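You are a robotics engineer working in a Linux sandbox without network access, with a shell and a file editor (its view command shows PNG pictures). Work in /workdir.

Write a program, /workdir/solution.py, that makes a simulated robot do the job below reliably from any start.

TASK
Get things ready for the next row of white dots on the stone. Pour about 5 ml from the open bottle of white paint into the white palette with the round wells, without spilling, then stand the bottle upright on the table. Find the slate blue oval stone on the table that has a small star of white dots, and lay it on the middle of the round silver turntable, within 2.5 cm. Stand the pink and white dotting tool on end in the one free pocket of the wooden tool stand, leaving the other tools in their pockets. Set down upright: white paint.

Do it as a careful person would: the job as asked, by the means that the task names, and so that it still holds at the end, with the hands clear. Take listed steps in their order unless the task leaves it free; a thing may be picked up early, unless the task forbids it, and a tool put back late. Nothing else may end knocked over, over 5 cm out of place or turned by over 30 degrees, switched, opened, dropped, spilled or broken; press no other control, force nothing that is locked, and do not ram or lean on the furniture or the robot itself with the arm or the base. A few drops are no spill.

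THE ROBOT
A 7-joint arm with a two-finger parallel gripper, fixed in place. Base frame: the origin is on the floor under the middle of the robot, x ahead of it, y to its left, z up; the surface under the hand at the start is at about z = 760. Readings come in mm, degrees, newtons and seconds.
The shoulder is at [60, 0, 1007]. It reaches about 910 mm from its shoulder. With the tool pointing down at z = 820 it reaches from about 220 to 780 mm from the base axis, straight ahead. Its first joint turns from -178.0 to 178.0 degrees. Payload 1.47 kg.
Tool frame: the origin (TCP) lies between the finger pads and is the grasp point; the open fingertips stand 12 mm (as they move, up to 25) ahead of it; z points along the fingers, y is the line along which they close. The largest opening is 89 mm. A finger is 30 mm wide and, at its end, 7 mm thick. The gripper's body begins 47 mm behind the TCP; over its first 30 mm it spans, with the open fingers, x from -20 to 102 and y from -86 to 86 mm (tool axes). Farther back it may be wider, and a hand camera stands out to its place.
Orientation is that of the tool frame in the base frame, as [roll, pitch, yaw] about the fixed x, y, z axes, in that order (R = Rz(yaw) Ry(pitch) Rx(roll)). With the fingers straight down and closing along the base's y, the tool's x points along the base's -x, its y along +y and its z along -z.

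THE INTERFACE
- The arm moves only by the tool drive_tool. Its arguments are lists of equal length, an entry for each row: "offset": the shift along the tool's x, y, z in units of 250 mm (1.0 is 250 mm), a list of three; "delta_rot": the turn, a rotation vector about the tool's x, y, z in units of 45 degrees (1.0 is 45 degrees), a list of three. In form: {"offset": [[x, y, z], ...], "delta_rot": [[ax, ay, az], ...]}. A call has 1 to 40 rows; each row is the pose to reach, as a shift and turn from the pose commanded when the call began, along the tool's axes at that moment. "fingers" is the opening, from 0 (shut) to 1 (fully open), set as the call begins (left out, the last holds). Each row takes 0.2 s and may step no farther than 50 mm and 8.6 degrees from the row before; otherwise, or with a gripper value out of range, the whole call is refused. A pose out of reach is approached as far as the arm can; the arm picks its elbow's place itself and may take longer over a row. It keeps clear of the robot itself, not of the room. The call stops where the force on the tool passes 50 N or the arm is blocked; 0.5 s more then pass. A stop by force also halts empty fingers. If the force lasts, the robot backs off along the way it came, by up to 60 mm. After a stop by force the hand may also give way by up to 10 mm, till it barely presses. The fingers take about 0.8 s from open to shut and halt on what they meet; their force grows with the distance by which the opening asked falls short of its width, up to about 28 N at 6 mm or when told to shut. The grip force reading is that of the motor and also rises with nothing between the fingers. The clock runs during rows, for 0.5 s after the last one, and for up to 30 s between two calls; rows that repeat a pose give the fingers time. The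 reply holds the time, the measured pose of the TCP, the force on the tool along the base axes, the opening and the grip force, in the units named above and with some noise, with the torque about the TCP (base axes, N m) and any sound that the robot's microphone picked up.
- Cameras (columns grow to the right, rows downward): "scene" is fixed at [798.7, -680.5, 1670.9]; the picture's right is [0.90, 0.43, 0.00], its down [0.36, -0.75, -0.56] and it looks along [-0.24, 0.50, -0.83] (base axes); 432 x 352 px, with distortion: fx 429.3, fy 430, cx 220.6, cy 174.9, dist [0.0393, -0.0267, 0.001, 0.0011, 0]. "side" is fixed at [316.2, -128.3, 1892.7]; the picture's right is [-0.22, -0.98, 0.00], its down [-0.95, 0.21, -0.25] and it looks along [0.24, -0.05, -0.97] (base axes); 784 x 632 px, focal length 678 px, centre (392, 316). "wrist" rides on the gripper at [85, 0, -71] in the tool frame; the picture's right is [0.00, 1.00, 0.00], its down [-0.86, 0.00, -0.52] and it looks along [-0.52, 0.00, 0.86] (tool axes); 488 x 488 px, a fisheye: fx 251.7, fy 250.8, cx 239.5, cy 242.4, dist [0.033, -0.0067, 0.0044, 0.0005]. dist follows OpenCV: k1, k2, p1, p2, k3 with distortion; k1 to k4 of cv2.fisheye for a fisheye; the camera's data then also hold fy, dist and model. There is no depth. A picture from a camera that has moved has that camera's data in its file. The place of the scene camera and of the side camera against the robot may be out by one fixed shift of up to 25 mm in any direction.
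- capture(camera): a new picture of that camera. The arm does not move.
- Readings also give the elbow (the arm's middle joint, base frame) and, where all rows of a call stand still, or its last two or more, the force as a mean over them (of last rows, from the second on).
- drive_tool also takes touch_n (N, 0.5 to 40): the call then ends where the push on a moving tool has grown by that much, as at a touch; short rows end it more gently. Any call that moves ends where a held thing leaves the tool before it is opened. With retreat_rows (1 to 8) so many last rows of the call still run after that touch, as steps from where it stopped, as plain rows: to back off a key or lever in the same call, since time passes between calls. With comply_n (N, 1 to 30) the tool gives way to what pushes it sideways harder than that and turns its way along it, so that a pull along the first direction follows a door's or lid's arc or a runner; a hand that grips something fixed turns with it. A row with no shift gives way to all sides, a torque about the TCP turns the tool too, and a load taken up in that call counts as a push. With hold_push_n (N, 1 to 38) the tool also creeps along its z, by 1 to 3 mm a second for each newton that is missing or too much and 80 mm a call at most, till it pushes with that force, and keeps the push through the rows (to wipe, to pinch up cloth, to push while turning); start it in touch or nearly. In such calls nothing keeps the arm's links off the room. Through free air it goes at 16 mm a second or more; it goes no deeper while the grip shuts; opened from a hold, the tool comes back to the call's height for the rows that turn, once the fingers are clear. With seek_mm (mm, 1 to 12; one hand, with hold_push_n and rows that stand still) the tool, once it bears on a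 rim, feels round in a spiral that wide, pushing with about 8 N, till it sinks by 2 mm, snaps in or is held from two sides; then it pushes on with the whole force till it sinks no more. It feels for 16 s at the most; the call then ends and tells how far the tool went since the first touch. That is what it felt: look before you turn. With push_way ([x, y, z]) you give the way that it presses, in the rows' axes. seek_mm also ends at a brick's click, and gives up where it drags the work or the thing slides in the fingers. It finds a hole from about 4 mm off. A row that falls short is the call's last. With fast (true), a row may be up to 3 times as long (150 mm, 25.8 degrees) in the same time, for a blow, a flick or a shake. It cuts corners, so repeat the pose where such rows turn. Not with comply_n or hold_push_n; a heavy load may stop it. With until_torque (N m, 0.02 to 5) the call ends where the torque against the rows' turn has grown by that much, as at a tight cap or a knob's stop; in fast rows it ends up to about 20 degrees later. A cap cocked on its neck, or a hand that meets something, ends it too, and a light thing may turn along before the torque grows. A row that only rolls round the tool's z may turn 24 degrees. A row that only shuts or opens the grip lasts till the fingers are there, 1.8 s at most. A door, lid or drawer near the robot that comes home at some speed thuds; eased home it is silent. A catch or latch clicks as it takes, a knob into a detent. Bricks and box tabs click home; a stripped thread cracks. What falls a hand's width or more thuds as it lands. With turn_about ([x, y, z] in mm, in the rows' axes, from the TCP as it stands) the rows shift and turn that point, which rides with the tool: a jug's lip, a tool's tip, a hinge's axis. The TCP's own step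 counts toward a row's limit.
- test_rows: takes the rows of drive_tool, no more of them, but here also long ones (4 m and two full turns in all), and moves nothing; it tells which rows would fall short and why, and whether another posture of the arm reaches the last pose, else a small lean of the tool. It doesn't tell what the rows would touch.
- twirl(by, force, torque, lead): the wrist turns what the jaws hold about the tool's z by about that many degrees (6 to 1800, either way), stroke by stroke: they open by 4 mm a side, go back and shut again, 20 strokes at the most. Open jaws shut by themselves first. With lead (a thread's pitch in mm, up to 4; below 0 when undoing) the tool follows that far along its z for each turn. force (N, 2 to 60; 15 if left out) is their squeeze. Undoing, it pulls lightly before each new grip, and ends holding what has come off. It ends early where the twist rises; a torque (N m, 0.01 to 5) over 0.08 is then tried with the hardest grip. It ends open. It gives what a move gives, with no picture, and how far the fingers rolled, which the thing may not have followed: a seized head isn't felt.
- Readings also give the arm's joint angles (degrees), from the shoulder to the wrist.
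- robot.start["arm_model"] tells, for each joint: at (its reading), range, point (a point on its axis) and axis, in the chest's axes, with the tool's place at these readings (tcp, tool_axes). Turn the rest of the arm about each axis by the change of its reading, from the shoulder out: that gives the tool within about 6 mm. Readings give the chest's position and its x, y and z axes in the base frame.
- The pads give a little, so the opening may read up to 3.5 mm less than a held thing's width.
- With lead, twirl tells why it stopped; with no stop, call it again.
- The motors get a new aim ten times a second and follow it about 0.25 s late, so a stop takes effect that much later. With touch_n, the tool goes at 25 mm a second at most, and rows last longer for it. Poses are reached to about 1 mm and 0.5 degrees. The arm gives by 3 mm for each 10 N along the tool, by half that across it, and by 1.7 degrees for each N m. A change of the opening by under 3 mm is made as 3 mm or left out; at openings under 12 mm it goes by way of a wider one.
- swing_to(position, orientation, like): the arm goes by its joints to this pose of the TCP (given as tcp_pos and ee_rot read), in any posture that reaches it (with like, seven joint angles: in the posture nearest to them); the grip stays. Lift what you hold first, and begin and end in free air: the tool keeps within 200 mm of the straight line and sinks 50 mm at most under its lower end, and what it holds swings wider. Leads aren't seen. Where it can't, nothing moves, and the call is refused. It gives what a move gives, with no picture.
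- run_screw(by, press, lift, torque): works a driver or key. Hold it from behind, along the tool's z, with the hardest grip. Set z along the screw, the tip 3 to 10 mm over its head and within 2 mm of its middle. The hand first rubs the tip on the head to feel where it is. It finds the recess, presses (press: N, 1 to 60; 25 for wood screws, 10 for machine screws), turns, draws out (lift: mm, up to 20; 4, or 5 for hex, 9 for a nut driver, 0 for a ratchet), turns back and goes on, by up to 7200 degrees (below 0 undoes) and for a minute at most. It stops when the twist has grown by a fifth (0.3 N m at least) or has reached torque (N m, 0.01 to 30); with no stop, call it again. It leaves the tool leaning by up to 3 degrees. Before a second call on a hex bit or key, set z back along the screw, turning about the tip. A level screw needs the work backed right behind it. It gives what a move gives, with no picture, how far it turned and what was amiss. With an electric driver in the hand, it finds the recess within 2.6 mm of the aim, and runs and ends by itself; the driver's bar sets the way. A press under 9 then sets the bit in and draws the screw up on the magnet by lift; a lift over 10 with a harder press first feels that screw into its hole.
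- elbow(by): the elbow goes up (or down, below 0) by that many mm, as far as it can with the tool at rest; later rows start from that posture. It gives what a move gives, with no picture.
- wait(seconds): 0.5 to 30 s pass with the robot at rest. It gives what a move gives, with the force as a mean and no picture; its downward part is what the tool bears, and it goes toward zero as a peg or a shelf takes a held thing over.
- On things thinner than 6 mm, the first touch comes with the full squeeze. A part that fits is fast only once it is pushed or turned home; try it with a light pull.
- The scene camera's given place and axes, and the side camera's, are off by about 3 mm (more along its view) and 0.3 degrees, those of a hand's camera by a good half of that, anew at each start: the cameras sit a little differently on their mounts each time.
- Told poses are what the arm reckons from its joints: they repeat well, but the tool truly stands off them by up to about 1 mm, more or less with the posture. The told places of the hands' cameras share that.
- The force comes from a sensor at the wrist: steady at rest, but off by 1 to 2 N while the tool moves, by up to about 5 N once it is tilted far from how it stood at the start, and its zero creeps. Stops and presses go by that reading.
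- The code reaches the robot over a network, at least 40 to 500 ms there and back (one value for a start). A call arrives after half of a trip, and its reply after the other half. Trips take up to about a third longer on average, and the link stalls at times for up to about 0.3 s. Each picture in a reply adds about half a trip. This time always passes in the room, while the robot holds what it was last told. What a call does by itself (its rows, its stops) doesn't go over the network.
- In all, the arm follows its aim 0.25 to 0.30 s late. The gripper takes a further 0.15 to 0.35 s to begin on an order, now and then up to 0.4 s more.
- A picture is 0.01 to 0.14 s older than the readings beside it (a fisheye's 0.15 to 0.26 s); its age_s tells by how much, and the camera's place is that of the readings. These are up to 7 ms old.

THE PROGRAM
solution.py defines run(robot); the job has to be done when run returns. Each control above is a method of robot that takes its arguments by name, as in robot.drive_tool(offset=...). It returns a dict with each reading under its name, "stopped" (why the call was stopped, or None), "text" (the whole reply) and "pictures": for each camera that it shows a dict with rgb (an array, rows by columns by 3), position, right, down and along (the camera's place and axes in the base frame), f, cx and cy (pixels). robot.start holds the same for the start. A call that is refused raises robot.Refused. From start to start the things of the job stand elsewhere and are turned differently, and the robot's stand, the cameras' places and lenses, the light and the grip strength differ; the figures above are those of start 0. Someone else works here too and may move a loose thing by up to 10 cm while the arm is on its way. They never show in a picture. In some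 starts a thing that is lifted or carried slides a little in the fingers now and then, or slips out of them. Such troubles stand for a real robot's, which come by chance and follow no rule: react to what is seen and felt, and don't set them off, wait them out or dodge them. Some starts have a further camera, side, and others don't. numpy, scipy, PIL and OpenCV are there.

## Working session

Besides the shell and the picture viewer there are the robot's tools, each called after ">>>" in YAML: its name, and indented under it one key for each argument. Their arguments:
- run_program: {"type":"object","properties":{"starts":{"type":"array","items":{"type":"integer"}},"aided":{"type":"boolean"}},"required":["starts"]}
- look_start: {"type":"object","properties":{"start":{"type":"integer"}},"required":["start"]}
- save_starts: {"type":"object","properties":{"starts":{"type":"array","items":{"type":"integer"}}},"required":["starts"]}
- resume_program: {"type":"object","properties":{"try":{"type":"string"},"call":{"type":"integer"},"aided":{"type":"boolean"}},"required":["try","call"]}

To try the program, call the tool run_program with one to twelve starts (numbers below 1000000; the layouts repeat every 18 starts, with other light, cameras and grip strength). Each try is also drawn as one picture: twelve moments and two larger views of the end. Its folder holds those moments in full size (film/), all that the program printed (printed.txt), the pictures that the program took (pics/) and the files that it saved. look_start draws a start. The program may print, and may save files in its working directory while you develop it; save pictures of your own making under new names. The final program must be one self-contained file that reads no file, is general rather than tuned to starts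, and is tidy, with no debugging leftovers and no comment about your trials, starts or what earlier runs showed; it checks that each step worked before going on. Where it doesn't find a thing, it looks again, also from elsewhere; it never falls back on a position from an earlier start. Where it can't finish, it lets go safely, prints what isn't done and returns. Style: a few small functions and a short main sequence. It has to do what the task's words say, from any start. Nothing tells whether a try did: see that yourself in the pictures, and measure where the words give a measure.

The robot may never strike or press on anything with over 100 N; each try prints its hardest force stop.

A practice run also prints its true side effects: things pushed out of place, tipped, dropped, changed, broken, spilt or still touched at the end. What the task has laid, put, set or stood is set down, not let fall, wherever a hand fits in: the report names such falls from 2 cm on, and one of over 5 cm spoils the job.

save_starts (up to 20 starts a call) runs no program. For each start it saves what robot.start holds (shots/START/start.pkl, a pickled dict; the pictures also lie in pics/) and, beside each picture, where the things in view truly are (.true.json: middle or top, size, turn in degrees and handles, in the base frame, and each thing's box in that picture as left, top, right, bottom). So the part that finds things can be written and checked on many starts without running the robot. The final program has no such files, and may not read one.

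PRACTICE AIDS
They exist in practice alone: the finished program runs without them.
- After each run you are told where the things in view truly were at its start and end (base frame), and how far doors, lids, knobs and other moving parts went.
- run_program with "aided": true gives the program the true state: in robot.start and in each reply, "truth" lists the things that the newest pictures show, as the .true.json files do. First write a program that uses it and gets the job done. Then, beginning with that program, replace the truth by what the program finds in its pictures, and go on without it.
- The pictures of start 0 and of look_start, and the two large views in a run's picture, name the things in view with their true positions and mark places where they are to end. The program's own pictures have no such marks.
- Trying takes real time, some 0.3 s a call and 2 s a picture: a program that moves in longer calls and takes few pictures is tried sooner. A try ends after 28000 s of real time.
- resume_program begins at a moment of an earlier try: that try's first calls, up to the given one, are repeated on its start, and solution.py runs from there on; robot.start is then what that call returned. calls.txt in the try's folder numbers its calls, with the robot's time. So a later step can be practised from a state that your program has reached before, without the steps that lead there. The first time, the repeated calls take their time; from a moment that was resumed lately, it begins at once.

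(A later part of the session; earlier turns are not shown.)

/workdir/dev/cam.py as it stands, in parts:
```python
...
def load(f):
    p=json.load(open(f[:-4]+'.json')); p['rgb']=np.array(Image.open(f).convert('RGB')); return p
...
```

View /workdir/runs/009_start0/film.png

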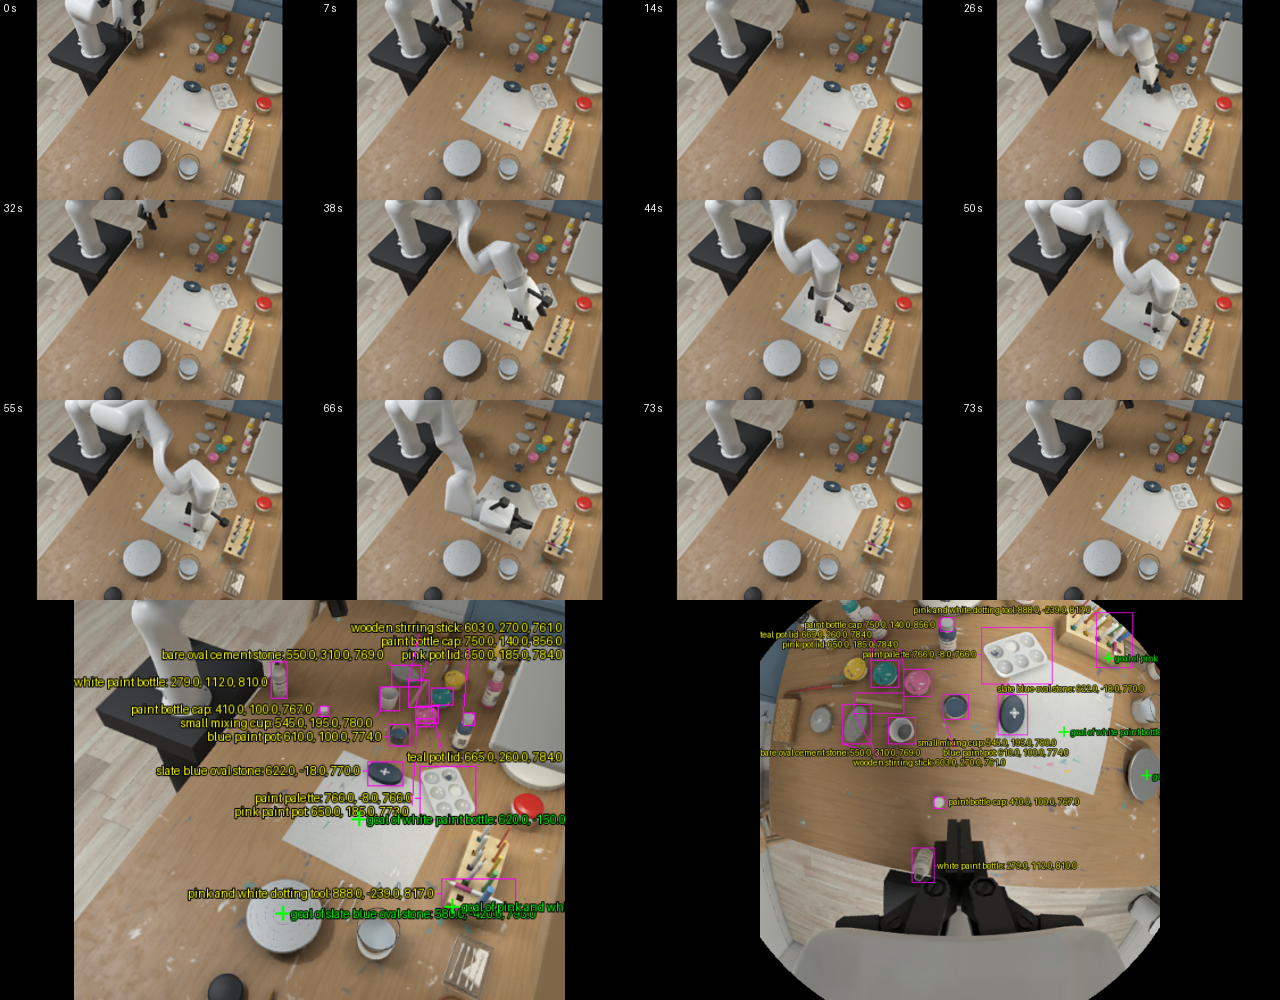

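```bash
cd /workdir; cat > dev/lm.py <<'E'
# lm.py cols scale crop  run:look ...
import sys,pickle,numpy as np
from PIL import Image,ImageDraw
n,scale,crop=int(sys.argv[1]),float(sys.argv[2]),sys.argv[3]
ims=[]
for a in sys.argv[4:]:
    run,ks=a.split(':')
    for k in ks.split(','):
      for k in (range(int(k.split('-')[0]),int(k.split('-')[1])+1) if '-' in k else [int(k)]):
        im=Image.fromarray(np.array(pickle.load(open(f'runs/{run}/look{k:03d}.pkl','rb'))[0]['rgb'],'u1'))
        if crop!='-': im=im.crop(tuple(map(int,crop.split(','))))
        im=im.resize((int(im.width*scale),int(im.height*scale)),Image.BICUBIC); ImageDraw.Draw(im).text((3,3),f'{run[4:]}:{k}',fill=(255,255,0)); ims.append(im)
w,h=ims[0].size; M=Image.new('RGB',(w*min(n,len(ims)),h*((len(ims)+n-1)//n)))
for k,i in enumerate(ims): M.paste(i,(w*(k%n),h*(k//n)))
M.save('v/m.png')
E
grep look runs/009_start0/log.txt | tail -3; grep look runs/009_start11/log.txt | tail -9;  python dev/lm.py 5 1.25 90,90,390,440 009_start0:11 009_start11:11-19
```

```text
 41.2 look 9 [ -4.  19. -14. 110.  10.  26.  -7.] 68.00
 43.9 look 10 [-12.  37. -10.  85.   7.  59. -29.] 68.00
 57.0 look 11 [-13.  54.  -8.  61.   7.  65. -25.] 9.50
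 62.5 look 10 [ 11.  17.   2. 113.  -2.  25.   1.] 88.70
 65.2 look 11 [13. 33.  1. 90. -0. 57.  7.] 88.70
 79.5 look 12 [13. 51.  1. 66. -1. 63.  7.] 9.50
 89.7 look 13 [  -3.   36.   28.  108. -140.   68.  143.] 9.50
 93.6 look 14 [  -3.   52.   24.   87. -146.   60.  140.] 9.50
101.1 look 15 [  -1.   58.   22.   84. -149.   63.  144.] 9.50
105.3 look 16 [  -0.   51.   23.   99. -146.   71.  147.] 18.40
107.4 look 17 [  -2.   36.   26.  108. -140.   68.  144.] 18.40
117.7 look 18 [  8.  29.  -1. 103.   1.   8.  -1.] 88.70Traceback (most recent call last):
  File "/workdir/dev/lm.py", line 10, in <module>
    im=Image.fromarray(np.array(pickle.load(open(f'runs/{run}/look{k:03d}.pkl','rb'))[0]['rgb'],'u1'))
                                            ~~~~^^^^^^^^^^^^^^^^^^^^^^^^^^^^^^^^^^^^
FileNotFoundError: [Errno 2] No such file or directory: 'runs/009_start11/look019.pkl'
```

View /workdir/v/m.png

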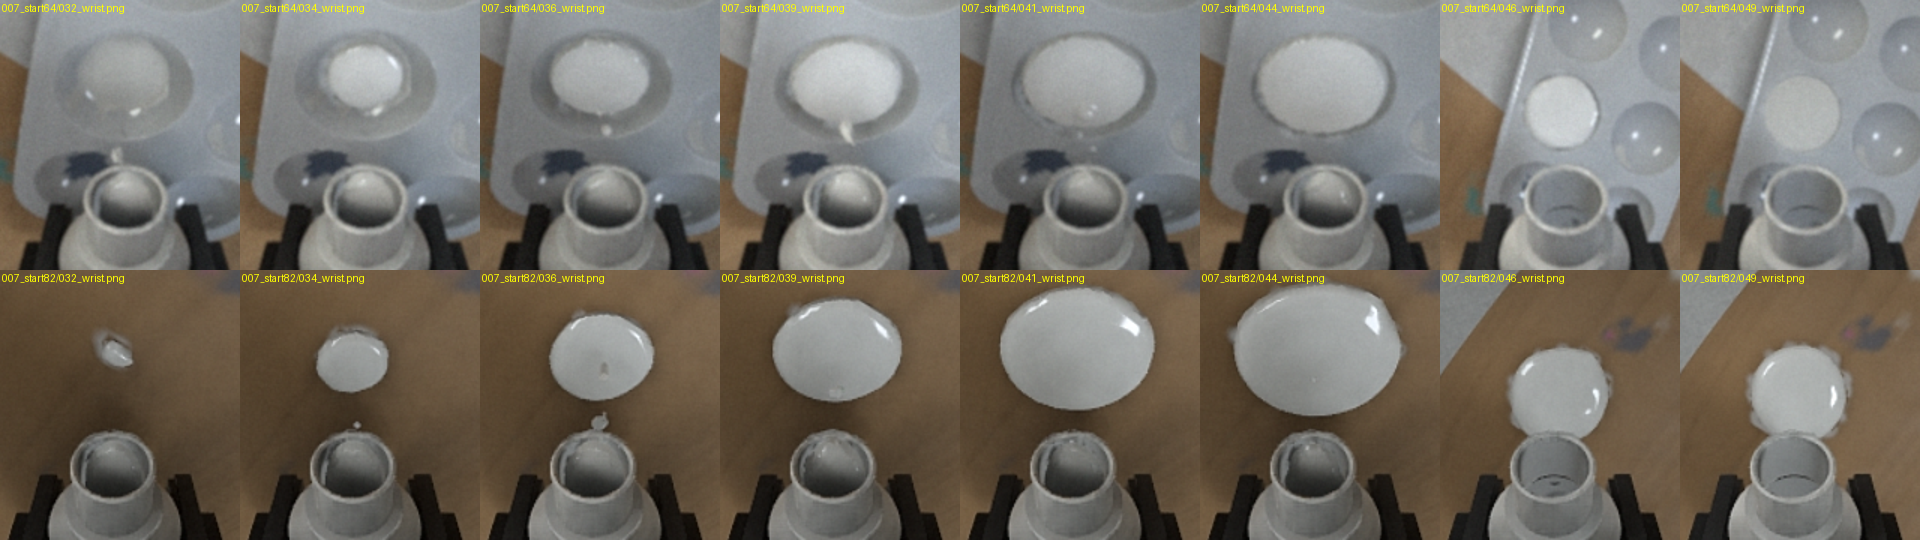

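```bash
cd /workdir; python dev/lm.py 5 1.25 90,90,390,440 009_start0:10,11 009_start11:11-18
```

```text
(no output)
```

View /workdir/v/m.png

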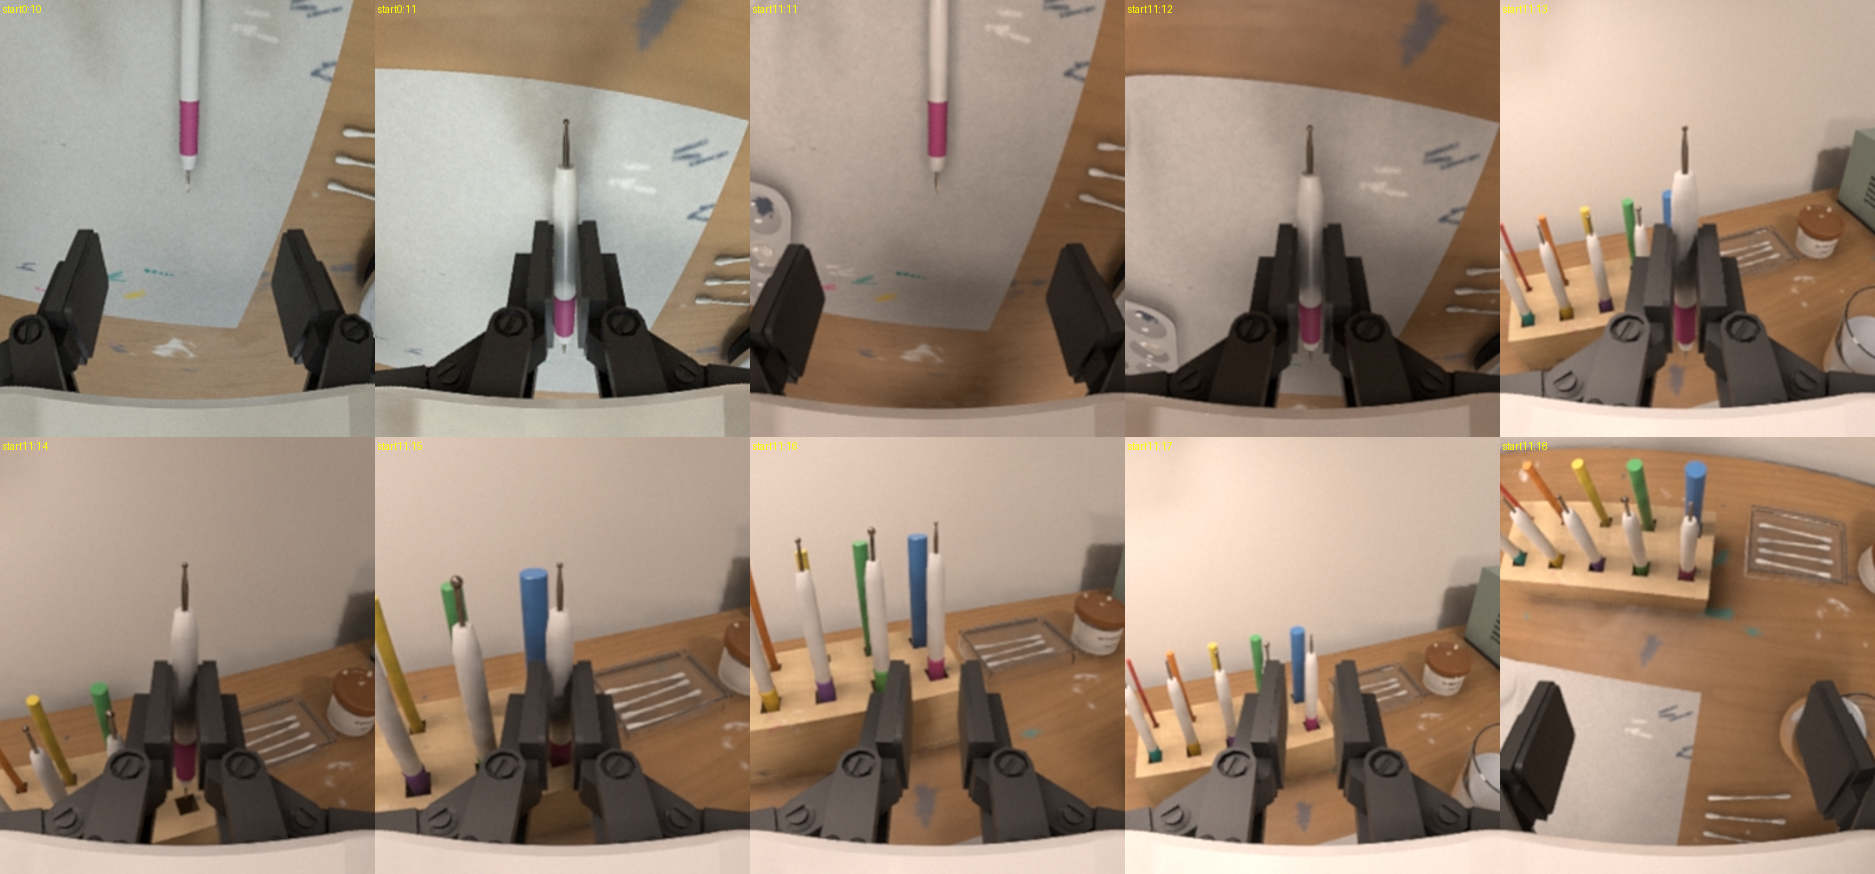

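```bash
cd /workdir; cat src/10_head.py src/20_see.py
```

```text
"""Pour white paint, lay the stone on the turntable and stand the dotting tool in its pocket.

Lengths are in mm and angles in degrees, in the base frame unless said otherwise.
"""
from collections import namedtuple

import cv2
import numpy as np
from scipy import ndimage, optimize
from scipy.spatial.transform import Rotation

TABLE = 760.0
SHOULDER = np.array([60.0, 0.0, 1007.0])
CAMERA = np.array([85.0, 0.0, -71.0])  # tool frame
UP = np.array([0.0, 0.0, 1.0])

BOTTLE_HEIGHT, BOTTLE_RADIUS, MOUTH_RADIUS = 100.0, 17.0, 6.3
PALETTE_TOP, WELL_RADIUS = TABLE + 12.5, 17.6
WELLS = np.array([[x, y, 0.0] for x in (0.0, -41.5) for y in (0.0, 42.0, -42.0)])  # from the white well
STONE_MIDDLE = 10.0
TURNTABLE_TOP, TURNTABLE_RADIUS = TABLE + 33.0, 70.0
TOOL_AXIS, TOOL_HALF, PINK_MIDDLE = TABLE + 5.5, 68.0, 27.0
STAND_TOP, POCKET_DEPTH = TABLE + 52.0, 44.0

Thing = namedtuple("Thing", "at yaw")


class Failed(Exception):
    """A step that could not be finished."""


# ---------------------------------------------------------------- geometry

def turn(axis, angle):
    return Rotation.from_euler(axis, angle, degrees=True).as_matrix()


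def heading(yaw):
    """The level unit vector(s) at this yaw."""
    yaw = np.radians(yaw)
    return np.stack([np.cos(yaw), np.sin(yaw), 0 * yaw], -1)


def yaw_of(vector):
    return np.degrees(np.arctan2(vector[1], vector[0]))


def bearing(point):
    return yaw_of(point - SHOULDER)


def wrap(angle, period=360):
    return (angle + period / 2) % period - period / 2


def at_height(point, z):
    return np.array([point[0], point[1], z])


def apart(a, b):
    """The level distance between two points."""
    return np.hypot(a[0] - b[0], a[1] - b[1])


def hand(yaw, lean, roll=180):
    """Fingers leaning from straight down toward yaw; at roll 180 the camera leads, at 0 it trails."""
    return turn("z", yaw) @ turn("y", -lean) @ np.diag([-1.0, 1.0, -1.0]) @ turn("z", roll)


HOLD = hand(0, 70)  # the hand on the upright bottle
MOUTH = HOLD.T @ (45 * UP) + (0, 0, 5)  # the held bottle's mouth in the tool frame


# ---------------------------------------------------------------- seeing

class View:
    """A picture of the wrist camera, with its colours balanced on the grey gripper body."""

    def __init__(self, picture, eye):
        rgb = np.asarray(picture["rgb"], np.float32)
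        body = rgb[435:470, 190:290].mean((0, 1))
        self.rgb = rgb * (body.mean() / body)
        self.rgb[390:] = 0
        self.eye = eye
        self.axes = np.array([picture["right"], picture["down"], picture["along"]], float)
        self.focal = np.array([picture["f"], picture["fy"]])
        self.middle = np.array([picture["cx"], picture["cy"]])
        self.lens = list(picture["dist"])[::-1] + [1.0]

    def colours(self, points):
        """The colours seen at an array (rows, columns, 3) of places; black where out of sight."""
        local = (points - self.eye) @ self.axes.T
        radius = np.hypot(local[..., 0], local[..., 1]) + 1e-9
        angle = np.arctan2(radius, local[..., 2])
        scale = angle * np.polyval(self.lens, angle ** 2) / radius
        pixels = self.middle + self.focal * local[..., :2] * scale[..., None]
        return cv2.remap(self.rgb, pixels.astype(np.float32), None, cv2.INTER_LINEAR)

    def plan(self, z, half, step=1.0, centre=None):
        """A square of places on a level plane, by default under the camera."""
        x, y = np.meshgrid(*[np.arange(-half, half + step / 2, step)] * 2)
        return at_height(self.eye if centre is None else centre, z) + np.dstack([x, y, 0 * x])


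def blur(image, sigma):
    return cv2.GaussianBlur(image.astype(np.float32), (0, 0), sigma)


def light(rgb):
    return rgb.mean(-1)


def warmth(rgb):
    """About 0.22 for the table's wood, 0 for white and grey, below 0 for blue."""
    return (rgb[..., 0] - rgb[..., 2]) / (rgb[..., 0] + rgb[..., 2] + 8)


def pinkness(rgb):
    return (rgb[..., 0] + rgb[..., 2] - 2 * rgb[..., 1]) / (rgb.sum(-1) + 24)


def circle(centre, radii, count=36):
    """Places on level circles, a row for each radius."""
    return centre + np.multiply.outer(np.atleast_1d(radii), heading(np.arange(count) * 360 / count))


def blobs(mask, places, length, width):
    """The patches of the mask whose outline has a length and a width in these ranges."""
    step = places[0, 1, 0] - places[0, 0, 0]
    labels, _ = ndimage.label(ndimage.binary_fill_holes(mask))
    for label, box in enumerate(ndimage.find_objects(labels), 1):
        points = places[box][labels[box] == label]
        if len(points) * step ** 2 > 0.6 * length[0] * width[0]:
            axes = np.linalg.eigh(np.cov(points[:, :2].T))[1]
            size = np.ptp(points[:, :2] @ axes, axis=0) + step
            if length[0] < size[1] < length[1] and width[0] < size[0] < width[1]:
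                yield Thing(points.mean(0), yaw_of(axes[:, 1]))


def peaks(score, places, count):
    """The places of the highest local maxima."""
    tops = np.flatnonzero(score == ndimage.maximum_filter(score, 15))
    return places.reshape(-1, 3)[tops[np.argsort(-score.flat[tops])[:count]]]


def refine(quality, guess, spread):
    """The parameters near the guess that give the highest quality."""
    simplex = np.array(guess) + np.vstack([np.zeros(len(guess)), np.diag(spread)])
    options = {"initial_simplex": simplex, "xatol": 0.02, "fatol": 1.0}
    return optimize.minimize(lambda p: -quality(p), guess, method="Nelder-Mead", options=options).x


def find_mount(picture, tcp, pose):
    """The camera's true place in the tool frame, from the outline of the open fingers."""
    edges = [((14.3, 47.5, 11.3), (14.3, 51.5, 11.3), (0, 0, 1)),
             ((14.3, 52.55, 9), (14.3, 52.55, -4), (0, 1, 0)),
             ((9, 44.4, 10.3), (-13, 44.4, 10.3), (0, -0.7, 0.7)),
             ((-14.1, 44.4, 7), (-14.1, 44.4, -13), (0, -1, 0))]
    sides = np.array([[[1, 1, 1]], [[1, -1, 1]]])
    outline = (np.vstack([np.linspace(a, b, 12) for a, b, _ in edges]) * sides).reshape(-1, 3)
    outward = (np.repeat([n for _, _, n in edges], 12, 0) * sides).reshape(-1, 3)
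    view, mount = View(picture, tcp), CAMERA
    for width in (4.0, 1.2):
        bands = outline + np.multiply.outer(width * np.array([1, 0.5, -0.5, -1]), outward)

        def contrast(place):
            level = np.log(light(view.colours(tcp + (bands - place) @ pose.T)) + 20)
            return np.mean(level[:2] - level[2:])
        mount = refine(contrast, mount, [width / 2] * 3)
    return mount if np.linalg.norm(mount - CAMERA) < 8 else CAMERA


def find_bottle(view):
    """The open bottle's mouth: a dark hole in a white ring, on top of a white column."""
    places = view.plan(TABLE + BOTTLE_HEIGHT, 260)
    level = light(view.colours(places))
    hole = (blur(ndimage.grey_closing(level, 19), 2) + 10) / (blur(level, 2) + 10)
    for spot in peaks(hole, places, 25):
        def contrast(xy):
            inner, outer = light(view.colours(circle(at_height(xy, spot[2]), MOUTH_RADIUS + np.array([-1.5, 1.5]))))
            return np.mean(outer - inner)
        mouth = at_height(refine(contrast, spot[:2], [1, 1]), spot[2])
        inside, ring = view.colours(circle(mouth, [2.5, MOUTH_RADIUS + 1.5]))
        column = np.vstack([view.colours(circle(mouth - drop * UP, 12.0)) for drop in (35, 55, 75)])
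        white = (abs(warmth(column)) < 0.14) & (light(column) > 0.4 * np.median(light(ring)))
        darkness = (np.percentile(light(ring), 10) + 5) / (light(inside).mean() + 5)
        if darkness > (3 if apart(mouth, view.eye) < 50 else 1.9) and abs(warmth(ring.mean(0))) < 0.1 \
                and white.mean() > 0.7:
            yield Thing(mouth, 0.0)


def ring_edges(level, radius):
    """For each place, how well the edges around it follow a circle of this radius (in cells)."""
    dy, dx = np.gradient(blur(np.log(level + 10), 1.0))
    slope = (dx + 1j * dy) ** 2
    slope /= abs(slope) + 0.012 ** 2
    y, x = np.mgrid[-radius - 4:radius + 5, -radius - 4:radius + 5]
    kernel = np.exp(-(np.hypot(x, y) - radius) ** 2 / 2.5 + 2j * np.arctan2(y, x))
    kernel /= abs(kernel).sum()
    return cv2.filter2D(slope.real, -1, kernel.real) + cv2.filter2D(slope.imag, -1, kernel.imag)


def find_palette(view, half=300, centre=None):
    """The well that has held white paint; the blue-stained well lies beside it, at yaw + 90."""
    places = view.plan(PALETTE_TOP, half, 1.0, centre)
    rgb = view.colours(places)
    level = light(rgb)
    rings = ring_edges(level, 17)
    stain = blur(ndimage.grey_closing(level, 21), 3) / (blur(level, 3) + 10) * (blur(warmth(rgb), 3) < -0.04)

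    def at_wells(image, pose):
        wells = pose[:2] + (WELLS @ turn("z", pose[2]).T - places[0, 0])[:, :2]
        return ndimage.map_coordinates(image, wells.T[::-1], order=1)

    def roundness(pose):
        return at_wells(rings, pose).mean()

    guesses = [np.append((spot - heading(yaw + 90) * WELLS[1, 1])[:2], yaw)
               for spot in peaks(stain, places, 12) for yaw in range(0, 360, 4)]
    pose = max((refine(roundness, p, [2, 2, 3]) for p in sorted(guesses, key=roundness)[-6:]), key=roundness)
    stains = at_wells(ndimage.maximum_filter(stain, 9), pose)
    if roundness(pose) > 0.45 and at_wells(rings, pose).min() > 0.2 and stains.argmax() == 1 and stains[1] > 1.15:
        yield Thing(at_height(pose, PALETTE_TOP), pose[2])


def find_stone(view, ground=TABLE):
    """The slate blue oval with a white star on its back."""
    places = view.plan(ground + STONE_MIDDLE, 330)
    rgb = blur(view.colours(places), 1.2)
    for stone in blobs((warmth(rgb) < -0.075) & (abs(pinkness(rgb)) < 0.045), places, (70, 100), (42, 66)):
        star = light(view.colours(circle(stone.at + 8 * UP, np.arange(1.0, 11.0))))
        back = light(view.colours(circle(stone.at + 6 * UP, 19.0)))
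        if np.percentile(star, 92) > 1.3 * np.median(back):
            yield stone


def find_turntable(view):
    """The grey disc of the turntable's size, with no black switch on it as on a lamp's foot."""
    places = view.plan(TURNTABLE_TOP, 330, 2.0)
    rgb = blur(view.colours(places), 0.8)
    grey = ndimage.binary_opening((warmth(rgb) < 0.05) & (light(rgb) > 45), iterations=4)
    for disc in blobs(grey, places, (130, 155), (130, 150)):
        face = view.colours(circle(disc.at, np.arange(5.0, 60.0, 4.0)))
        black = (light(face) < 0.33 * np.median(light(face))) & (warmth(face) > -0.05)
        if black.mean() < 0.01:
            yield Thing(disc.at, 0.0)


def find_tool(view):
    """The middle of the lying dotting tool; the yaw points to its pink end."""
    places = view.plan(TOOL_AXIS, 330, 0.75)
    for grip in blobs(pinkness(blur(view.colours(places), 1)) > 0.17, places, (24, 39), (6, 15)):
        def shaft(yaw):
            """How clearly a white rod runs this way from the pink grip."""
            along = grip.at + 2 * UP + np.multiply.outer(np.arange(46.0, 74.0, 2.0), heading(yaw))
            strip = view.colours(along[:, None] + np.multiply.outer(np.arange(-9.0, 10.0), heading(yaw + 90)))
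            profile = np.median(light(strip), axis=0)
            return profile[7:12].mean() - max(profile[2:5].mean(), profile[14:17].mean())
        white = max((grip.yaw + flip + skew for flip in (0, 180) for skew in np.arange(-6, 6.1, 0.5)), key=shaft)
        if shaft(white) > 8:
            yield Thing(grip.at + PINK_MIDDLE * heading(white), white + 180)


def find_pocket(view):
    """The empty pocket: a dark brown square in the pale top of the stand."""
    places = view.plan(STAND_TOP, 330, 0.6)
    level = blur(light(view.colours(places)), 0.8)
    for hole in blobs(level < 0.6 * ndimage.grey_closing(level, 35), places, (10.5, 20), (10.5, 20)):
        inside = view.colours(circle(hole.at, [1.0, 2.5, 4.0]))
        around = view.colours(circle(hole.at, 12.0))
        wood = (warmth(around) > 0.04) & (warmth(around) < 0.3) & (light(around) > 2.5 * light(inside).mean())
        if warmth(inside).min() > 0.1 and abs(pinkness(inside.mean((0, 1)))) < 0.07 and wood.mean() > 0.8:
            yield hole


def find_held_mouth(view, tcp, pose):
    """The middle of the held bottle's mouth in the tool frame, and how clearly its ring shows."""
    rings = circle(0, [5.2, 7.4, 9.8]) @ HOLD

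    def contrast(mouth):
        inner, ring, outer = np.log(light(view.colours(tcp + (mouth + rings) @ pose.T)) + 10)
        return np.mean(np.minimum(ring - inner, 0.5) + np.minimum(ring - outer, 0.25))
    guesses = [MOUTH + slide * HOLD[2] + (0, side, out) for slide in range(-18, 7, 2)
               for side in (-1, 1) for out in range(-8, 9, 2)]
    mouth = max((refine(contrast, g, [1, 1, 1]) for g in sorted(guesses, key=contrast)[-3:]), key=contrast)
    return mouth, contrast(mouth)


def fit_disc(view, centre, radii, sign, band=0.8):
    """The level disc near this centre that is most clearly lighter (sign 1) or darker (-1) than its border."""
    def contrast(disc):
        rings = circle(at_height(disc, centre[2]), np.clip(disc[2], *radii) + np.array([-band, band]), 48)
        inner, outer = np.log(light(view.colours(rings)) + 10)
        return np.mean(np.tanh(sign * (inner - outer) / 0.08))
    guesses = [(centre[0] + x, centre[1] + y, radius) for x in range(-4, 5, 2) for y in range(-4, 5, 2)
               for radius in np.arange(radii[0], radii[1] + 0.1, 1.0)]
    disc = max((refine(contrast, g, [0.7] * 3) for g in sorted(guesses, key=contrast)[-3:]), key=contrast)
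    return at_height(disc, centre[2]), np.clip(disc[2], *radii), contrast(disc)


def neck_shine(view, tcp, pose, mouth):
    """How light the neck's floor is from deep inside out to the lip, against the mouth's ring."""
    axis = pose @ HOLD[2]
    down = -UP + axis[2] * axis
    floor = tcp + pose @ mouth + 5.5 * down / np.linalg.norm(down)
    strip = floor - np.multiply.outer(np.arange(14.0, 1.0, -1.0), axis)[:, None] \
        + np.multiply.outer([-1.0, 0.0, 1.0], np.cross(axis, UP))
    ring = light(view.colours(tcp + (mouth + circle(0, 7.4) @ HOLD) @ pose.T))
    return light(view.colours(strip)).mean(1) / np.median(ring)
```

```bash
cd /workdir; cat src/30_move.py src/40_jobs.py
```

```text
# ---------------------------------------------------------------- moving

def between(start, end, step=35.0):
    """Evenly spaced poses after start up to end, step mm or a fifth as many degrees apart."""
    spin = Rotation.from_matrix(start[1].T @ end[1]).as_rotvec(degrees=True)
    count = int(max(np.linalg.norm(end[0] - start[0]), 5 * np.linalg.norm(spin)) / step) + 1
    return [(start[0] + t * (end[0] - start[0]), start[1] @ Rotation.from_rotvec(t * spin, degrees=True).as_matrix())
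            for t in np.arange(1, count + 1) / count]


def raised(pose, by):
    return pose[0] + by * UP, pose[1]


def fingertip(opening):
    """How far the fingertips stand ahead of the TCP at this opening."""
    return np.sqrt(55 ** 2 - (opening / 2 - 8.9) ** 2) - 30


def lookout(yaw, reach=400, z=1100, lean=20):
    return at_height(SHOULDER + reach * heading(yaw), z), hand(yaw, lean)


def above(point, z=1020):
    """The pose that brings the camera straight over a point."""
    pose = hand(bearing(point), 25)
    return at_height(point, z) - pose @ CAMERA, pose


def aloft(pose):
    """The pose drawn up and in toward the base, where the arm may swing freely."""
    near = SHOULDER + heading(bearing(pose[0])) * min(apart(pose[0], SHOULDER), 540)
    return at_height(near, max(pose[0][2], 1020)), pose[1]


class Joints:
    """The arm's kinematics, to try a route before driving it."""

    def __init__(self, start):
        model, chest = start["arm_model"], np.array(start["chest position"])
        self.zero, self.limits = np.array(model["at"]), np.array(model["range"]).T
        self.points, self.axes = np.array(model["point"]) + chest, np.array(model["axis"])
        self.tool = np.array(model["tcp"]) + chest, Rotation.from_matrix(np.array(model["tool_axes"]).T).as_matrix()

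    def forward(self, angles):
        """The tool's pose, and a point on each joint's axis with that axis."""
        turns = Rotation.from_rotvec(self.axes * (angles - self.zero)[:, None], degrees=True).as_matrix()
        shift, frame, points, axes = np.zeros(3), np.eye(3), [], []
        for point, axis, joint in zip(self.points, self.axes, turns):
            points.append(frame @ point + shift)
            axes.append(frame @ axis)
            shift, frame = shift + frame @ (point - joint @ point), frame @ joint
        return (frame @ self.tool[0] + shift, frame @ self.tool[1]), np.array(points), np.array(axes)

    def toward(self, angles, pose, rounds):
        """The angles that the arm takes for this pose from these, and by how much it misses."""
        for _ in range(rounds):
            (tcp, frame), points, axes = self.forward(angles)
            miss = np.append((pose[0] - tcp) / 300, Rotation.from_matrix(pose[1] @ frame.T).as_rotvec())
            slopes = np.vstack([np.cross(axes, tcp - points).T / 300, axes.T])
            step = np.degrees(slopes.T @ np.linalg.solve(slopes @ slopes.T + 1e-3 * np.eye(6), miss))
            angles = np.clip(angles + step / max(1, abs(step).max() / 20), *self.limits)
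        return angles, 300 * np.linalg.norm(miss)

    def room(self, angles, route):
        """The least room, roughly in degrees, that the joints and the wrist keep along a route."""
        least = 20
        for end in route:
            for pose in between(self.forward(angles)[0], end):
                before, (angles, miss) = angles, self.toward(angles, pose, 3)
                least = min(least, (angles - self.limits[0]).min(), (self.limits[1] - angles).min(),
                            angles[3] - 33, 40 - abs(angles - before).max(), 30 - 5 * miss,
                            (self.forward(angles)[1][5, 2] - TABLE - 70) / 2)
                if least < 0:
                    return least
        return least

    def postures(self, pose):
        """Joint angles for a pose, with the elbow up or out to a side and the wrist bent either way."""
        for swivel in (0, 30, -30, 60, -60):
            for twist, roll in ((0, 0), (110, -140), (-110, 140)):
                seed = np.array([bearing(pose[0]) - swivel, 15, swivel, 110, twist, 60, roll])
                angles, miss = self.toward(seed, pose, 25)
                if miss < 1 and angles[5] > 15:
                    yield angles


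class Arm:
    """The robot with its last readings."""

    def __init__(self, robot):
        self.robot, self.joints, self.holding = robot, Joints(robot.start), False
        self.note(robot.start)
        self.home()
        self.drive([self.pose] * 2, fingers=1.0)
        self.mount = find_mount(self.picture(), *self.pose)

    def note(self, reply):
        frame = Rotation.from_euler("xyz", reply["ee_rot"], degrees=True).as_matrix()
        self.pose = np.array(reply["tcp_pos"], float), frame
        self.angles, self.opening = np.array(reply["joint angles"], float), reply["opening"]
        return reply.get("stopped")

    def picture(self):
        return self.robot.capture(camera="wrist")["pictures"]["wrist"]

    def look(self):
        return View(self.picture(), self.pose[0] + self.pose[1] @ self.mount)

    def drive(self, rows, base=None, **options):
        """Runs through poses, reckoned from base or the measured pose; gives why it was stopped."""
        for first in range(0, len(rows), 40):
            (tcp, frame), part = base or self.pose, rows[first:first + 40]
            offset = [(frame.T @ (p - tcp) / 250).tolist() for p, _ in part]
            spin = [(Rotation.from_matrix(frame.T @ r).as_rotvec(degrees=True) / 45).tolist() for _, r in part]
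            stopped, base = self.note(self.robot.drive_tool(offset=offset, delta_rot=spin, **options)), part[-1]
            if stopped:
                return stopped
        return None

    def move(self, *route, step=35.0, **options):
        """Goes along a route through free air and settles at its end."""
        rows = [self.pose]
        for end in route:
            rows += between(rows[-1], end, step)
        stopped = self.drive(rows[1:] + rows[-1:] * 2, **options)
        if stopped or np.linalg.norm(self.pose[0] - route[-1][0]) > 8:
            raise Failed(f"the arm fell short ({stopped})")

    def feel(self, pose, force, step=3.0):
        """Creeps toward a pose; gives whether a touch ended that."""
        return bool(self.drive(between(self.pose, pose, step), touch_n=force))

    def grip(self, width):
        """Shuts the fingers on a thing that is about this wide."""
        self.drive([self.pose] * 2, fingers=0.0)
        self.holding = True
        self.check_hold(width)

    def check_hold(self, width):
        if not max(width - 7, 2.5) < self.opening < width + 6:
            raise Failed("the fingers hold nothing of the right width")

    def release(self, by=12.0):
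        self.drive([self.pose] * 3, fingers=min(1.0, (self.opening + by) / 89))
        self.holding = False

    def swing(self, pose, angles):
        if np.linalg.norm(aloft(self.pose)[0] - self.pose[0]) > 30:
            self.move(raised(self.pose, max(0, 940 - self.pose[0][2])), aloft(self.pose))
        orientation = Rotation.from_matrix(pose[1]).as_euler("xyz", degrees=True)
        if self.note(self.robot.swing_to(position=pose[0].tolist(), orientation=orientation.tolist(),
                                         like=angles.tolist())):
            raise Failed("the arm was stopped in a swing")

    def home(self, yaw=10):
        self.swing(lookout(yaw), self.joints.toward(np.array([yaw, -30, 0, 130, 0, 60, 0]), lookout(yaw), 20)[0])

    def choose(self, routes):
        """The first route that the joints allow, with the arm brought into a posture for it."""
        for need in (12, 3):
            for route in routes:
                if self.joints.room(self.angles, route) > need:
                    return route
                options = [(self.joints.room(q, route), q) for q in self.joints.postures(aloft(route[0]))]
                room, angles = max(options, key=lambda option: option[0], default=(0, None))
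                if room > need:
                    self.swing(aloft(route[0]), angles)
                    return route
        raise Failed("it is out of the arm's reach")

    def reaches(self, route):
        return self.joints.room(self.angles, route) > 4


# ---------------------------------------------------------------- routes

def pouring(well, tilt, mouth=MOUTH, rise=0.0):
    """The pose with the tilted bottle's lip over the well; its foot and the fingers just clear the palette."""
    yaw = bearing(well) + 80
    bottle = turn("z", yaw) @ turn("y", tilt)
    pose = bottle @ turn("z", -np.interp(apart(well, SHOULDER), [750, 850], [30, 50])) @ HOLD
    cos, sin = np.cos(np.radians(tilt)), np.sin(np.radians(tilt))
    lip = well - 2 * heading(yaw) + (rise + max(100 * cos + 10 * sin + 15, 38 * cos + 25 * sin + 7)) * UP
    return lip - bottle @ (7, 0, 0) - pose @ mouth, pose


def short_of(well):
    """Where the camera sees the whole palette past the half tilted bottle."""
    tcp, pose = pouring(well, 50, rise=50)
    return tcp - 100 * heading(bearing(well) + 70), pose


def bottle_routes(mouth, well):
    """Routes from high over the bottle by its grasp to the pour, the likeliest first."""
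    routes = []
    likely = np.interp(apart(mouth, SHOULDER), [300, 600], [90, 45])
    for skew in sorted(range(30, 121, 15), key=lambda s: abs(s - likely))[:4]:
        yaw = bearing(mouth) + skew
        pose = turn("z", yaw) @ HOLD
        grasp = mouth - pose @ MOUTH, pose
        routes.append([(grasp[0] + 200 * UP - 60 * heading(yaw), pose), raised(grasp, 90), grasp, raised(grasp, 110),
                       short_of(well), pouring(well, 60, rise=30), pouring(well, 80), pouring(well, 100)])
    return routes


def pinch(point, yaw, lean, opening, ground=TABLE):
    """The pose with the fingers' lowest corner on the ground, and their pads on both sides of a point just above."""
    pose = hand(yaw, lean)
    corner = point - heading(yaw) * np.interp(lean, [0, 8, 30], [15, 12, 5])
    return at_height(corner, ground) - pose @ (-15, 0, fingertip(opening)), pose


def stone_routes(stone, turntable, ground=TABLE):
    """Routes from over the stone by its grasp to the turntable; far stones are taken with more lean."""
    routes = []
    yaw = bearing(stone.at) + wrap(stone.yaw - bearing(stone.at), 180)
    likely = np.interp(apart(stone.at, SHOULDER), [520, 680], [10, 32])
    for lean in (likely, likely + 10):
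        grasp = pinch(stone.at, yaw, lean, 53, ground)
        laid = pinch(turntable, bearing(turntable), lean, 53, TURNTABLE_TOP)
        routes.append([raised(grasp, 90), grasp, (at_height(grasp[0], laid[0][2] + 16), grasp[1]),
                       raised(laid, 16), laid, raised(laid, 90)])
    return routes


def tool_route(tool, lean):
    """From where the camera sees the whole tool down to a grasp by its white shaft, with the pink end trailing."""
    yaw = tool.yaw + 180
    grasp = pinch(tool.at + 15 * heading(yaw), yaw, lean, 8)
    return [(grasp[0] + 70 * UP - 70 * heading(yaw), grasp[1]), raised(grasp, 25), grasp]


def pocket_routes(pocket, lean, tip):
    """Routes that bring the tool's tip (given in the tool frame) over the pocket and in, the hand held level."""
    routes = []
    sides = (1, -1) if bearing(pocket) < -14 else (-1, 1)
    for yaw in [bearing(pocket) + side * skew for side in sides for skew in (25, 17)]:
        pose = hand(yaw, lean + 89)
        over = pocket + 12 * UP - pose @ tip, pose
        routes.append([(over[0] + 30 * UP - 90 * heading(yaw), pose), over, raised(over, -12 - POCKET_DEPTH)])
    return routes
```

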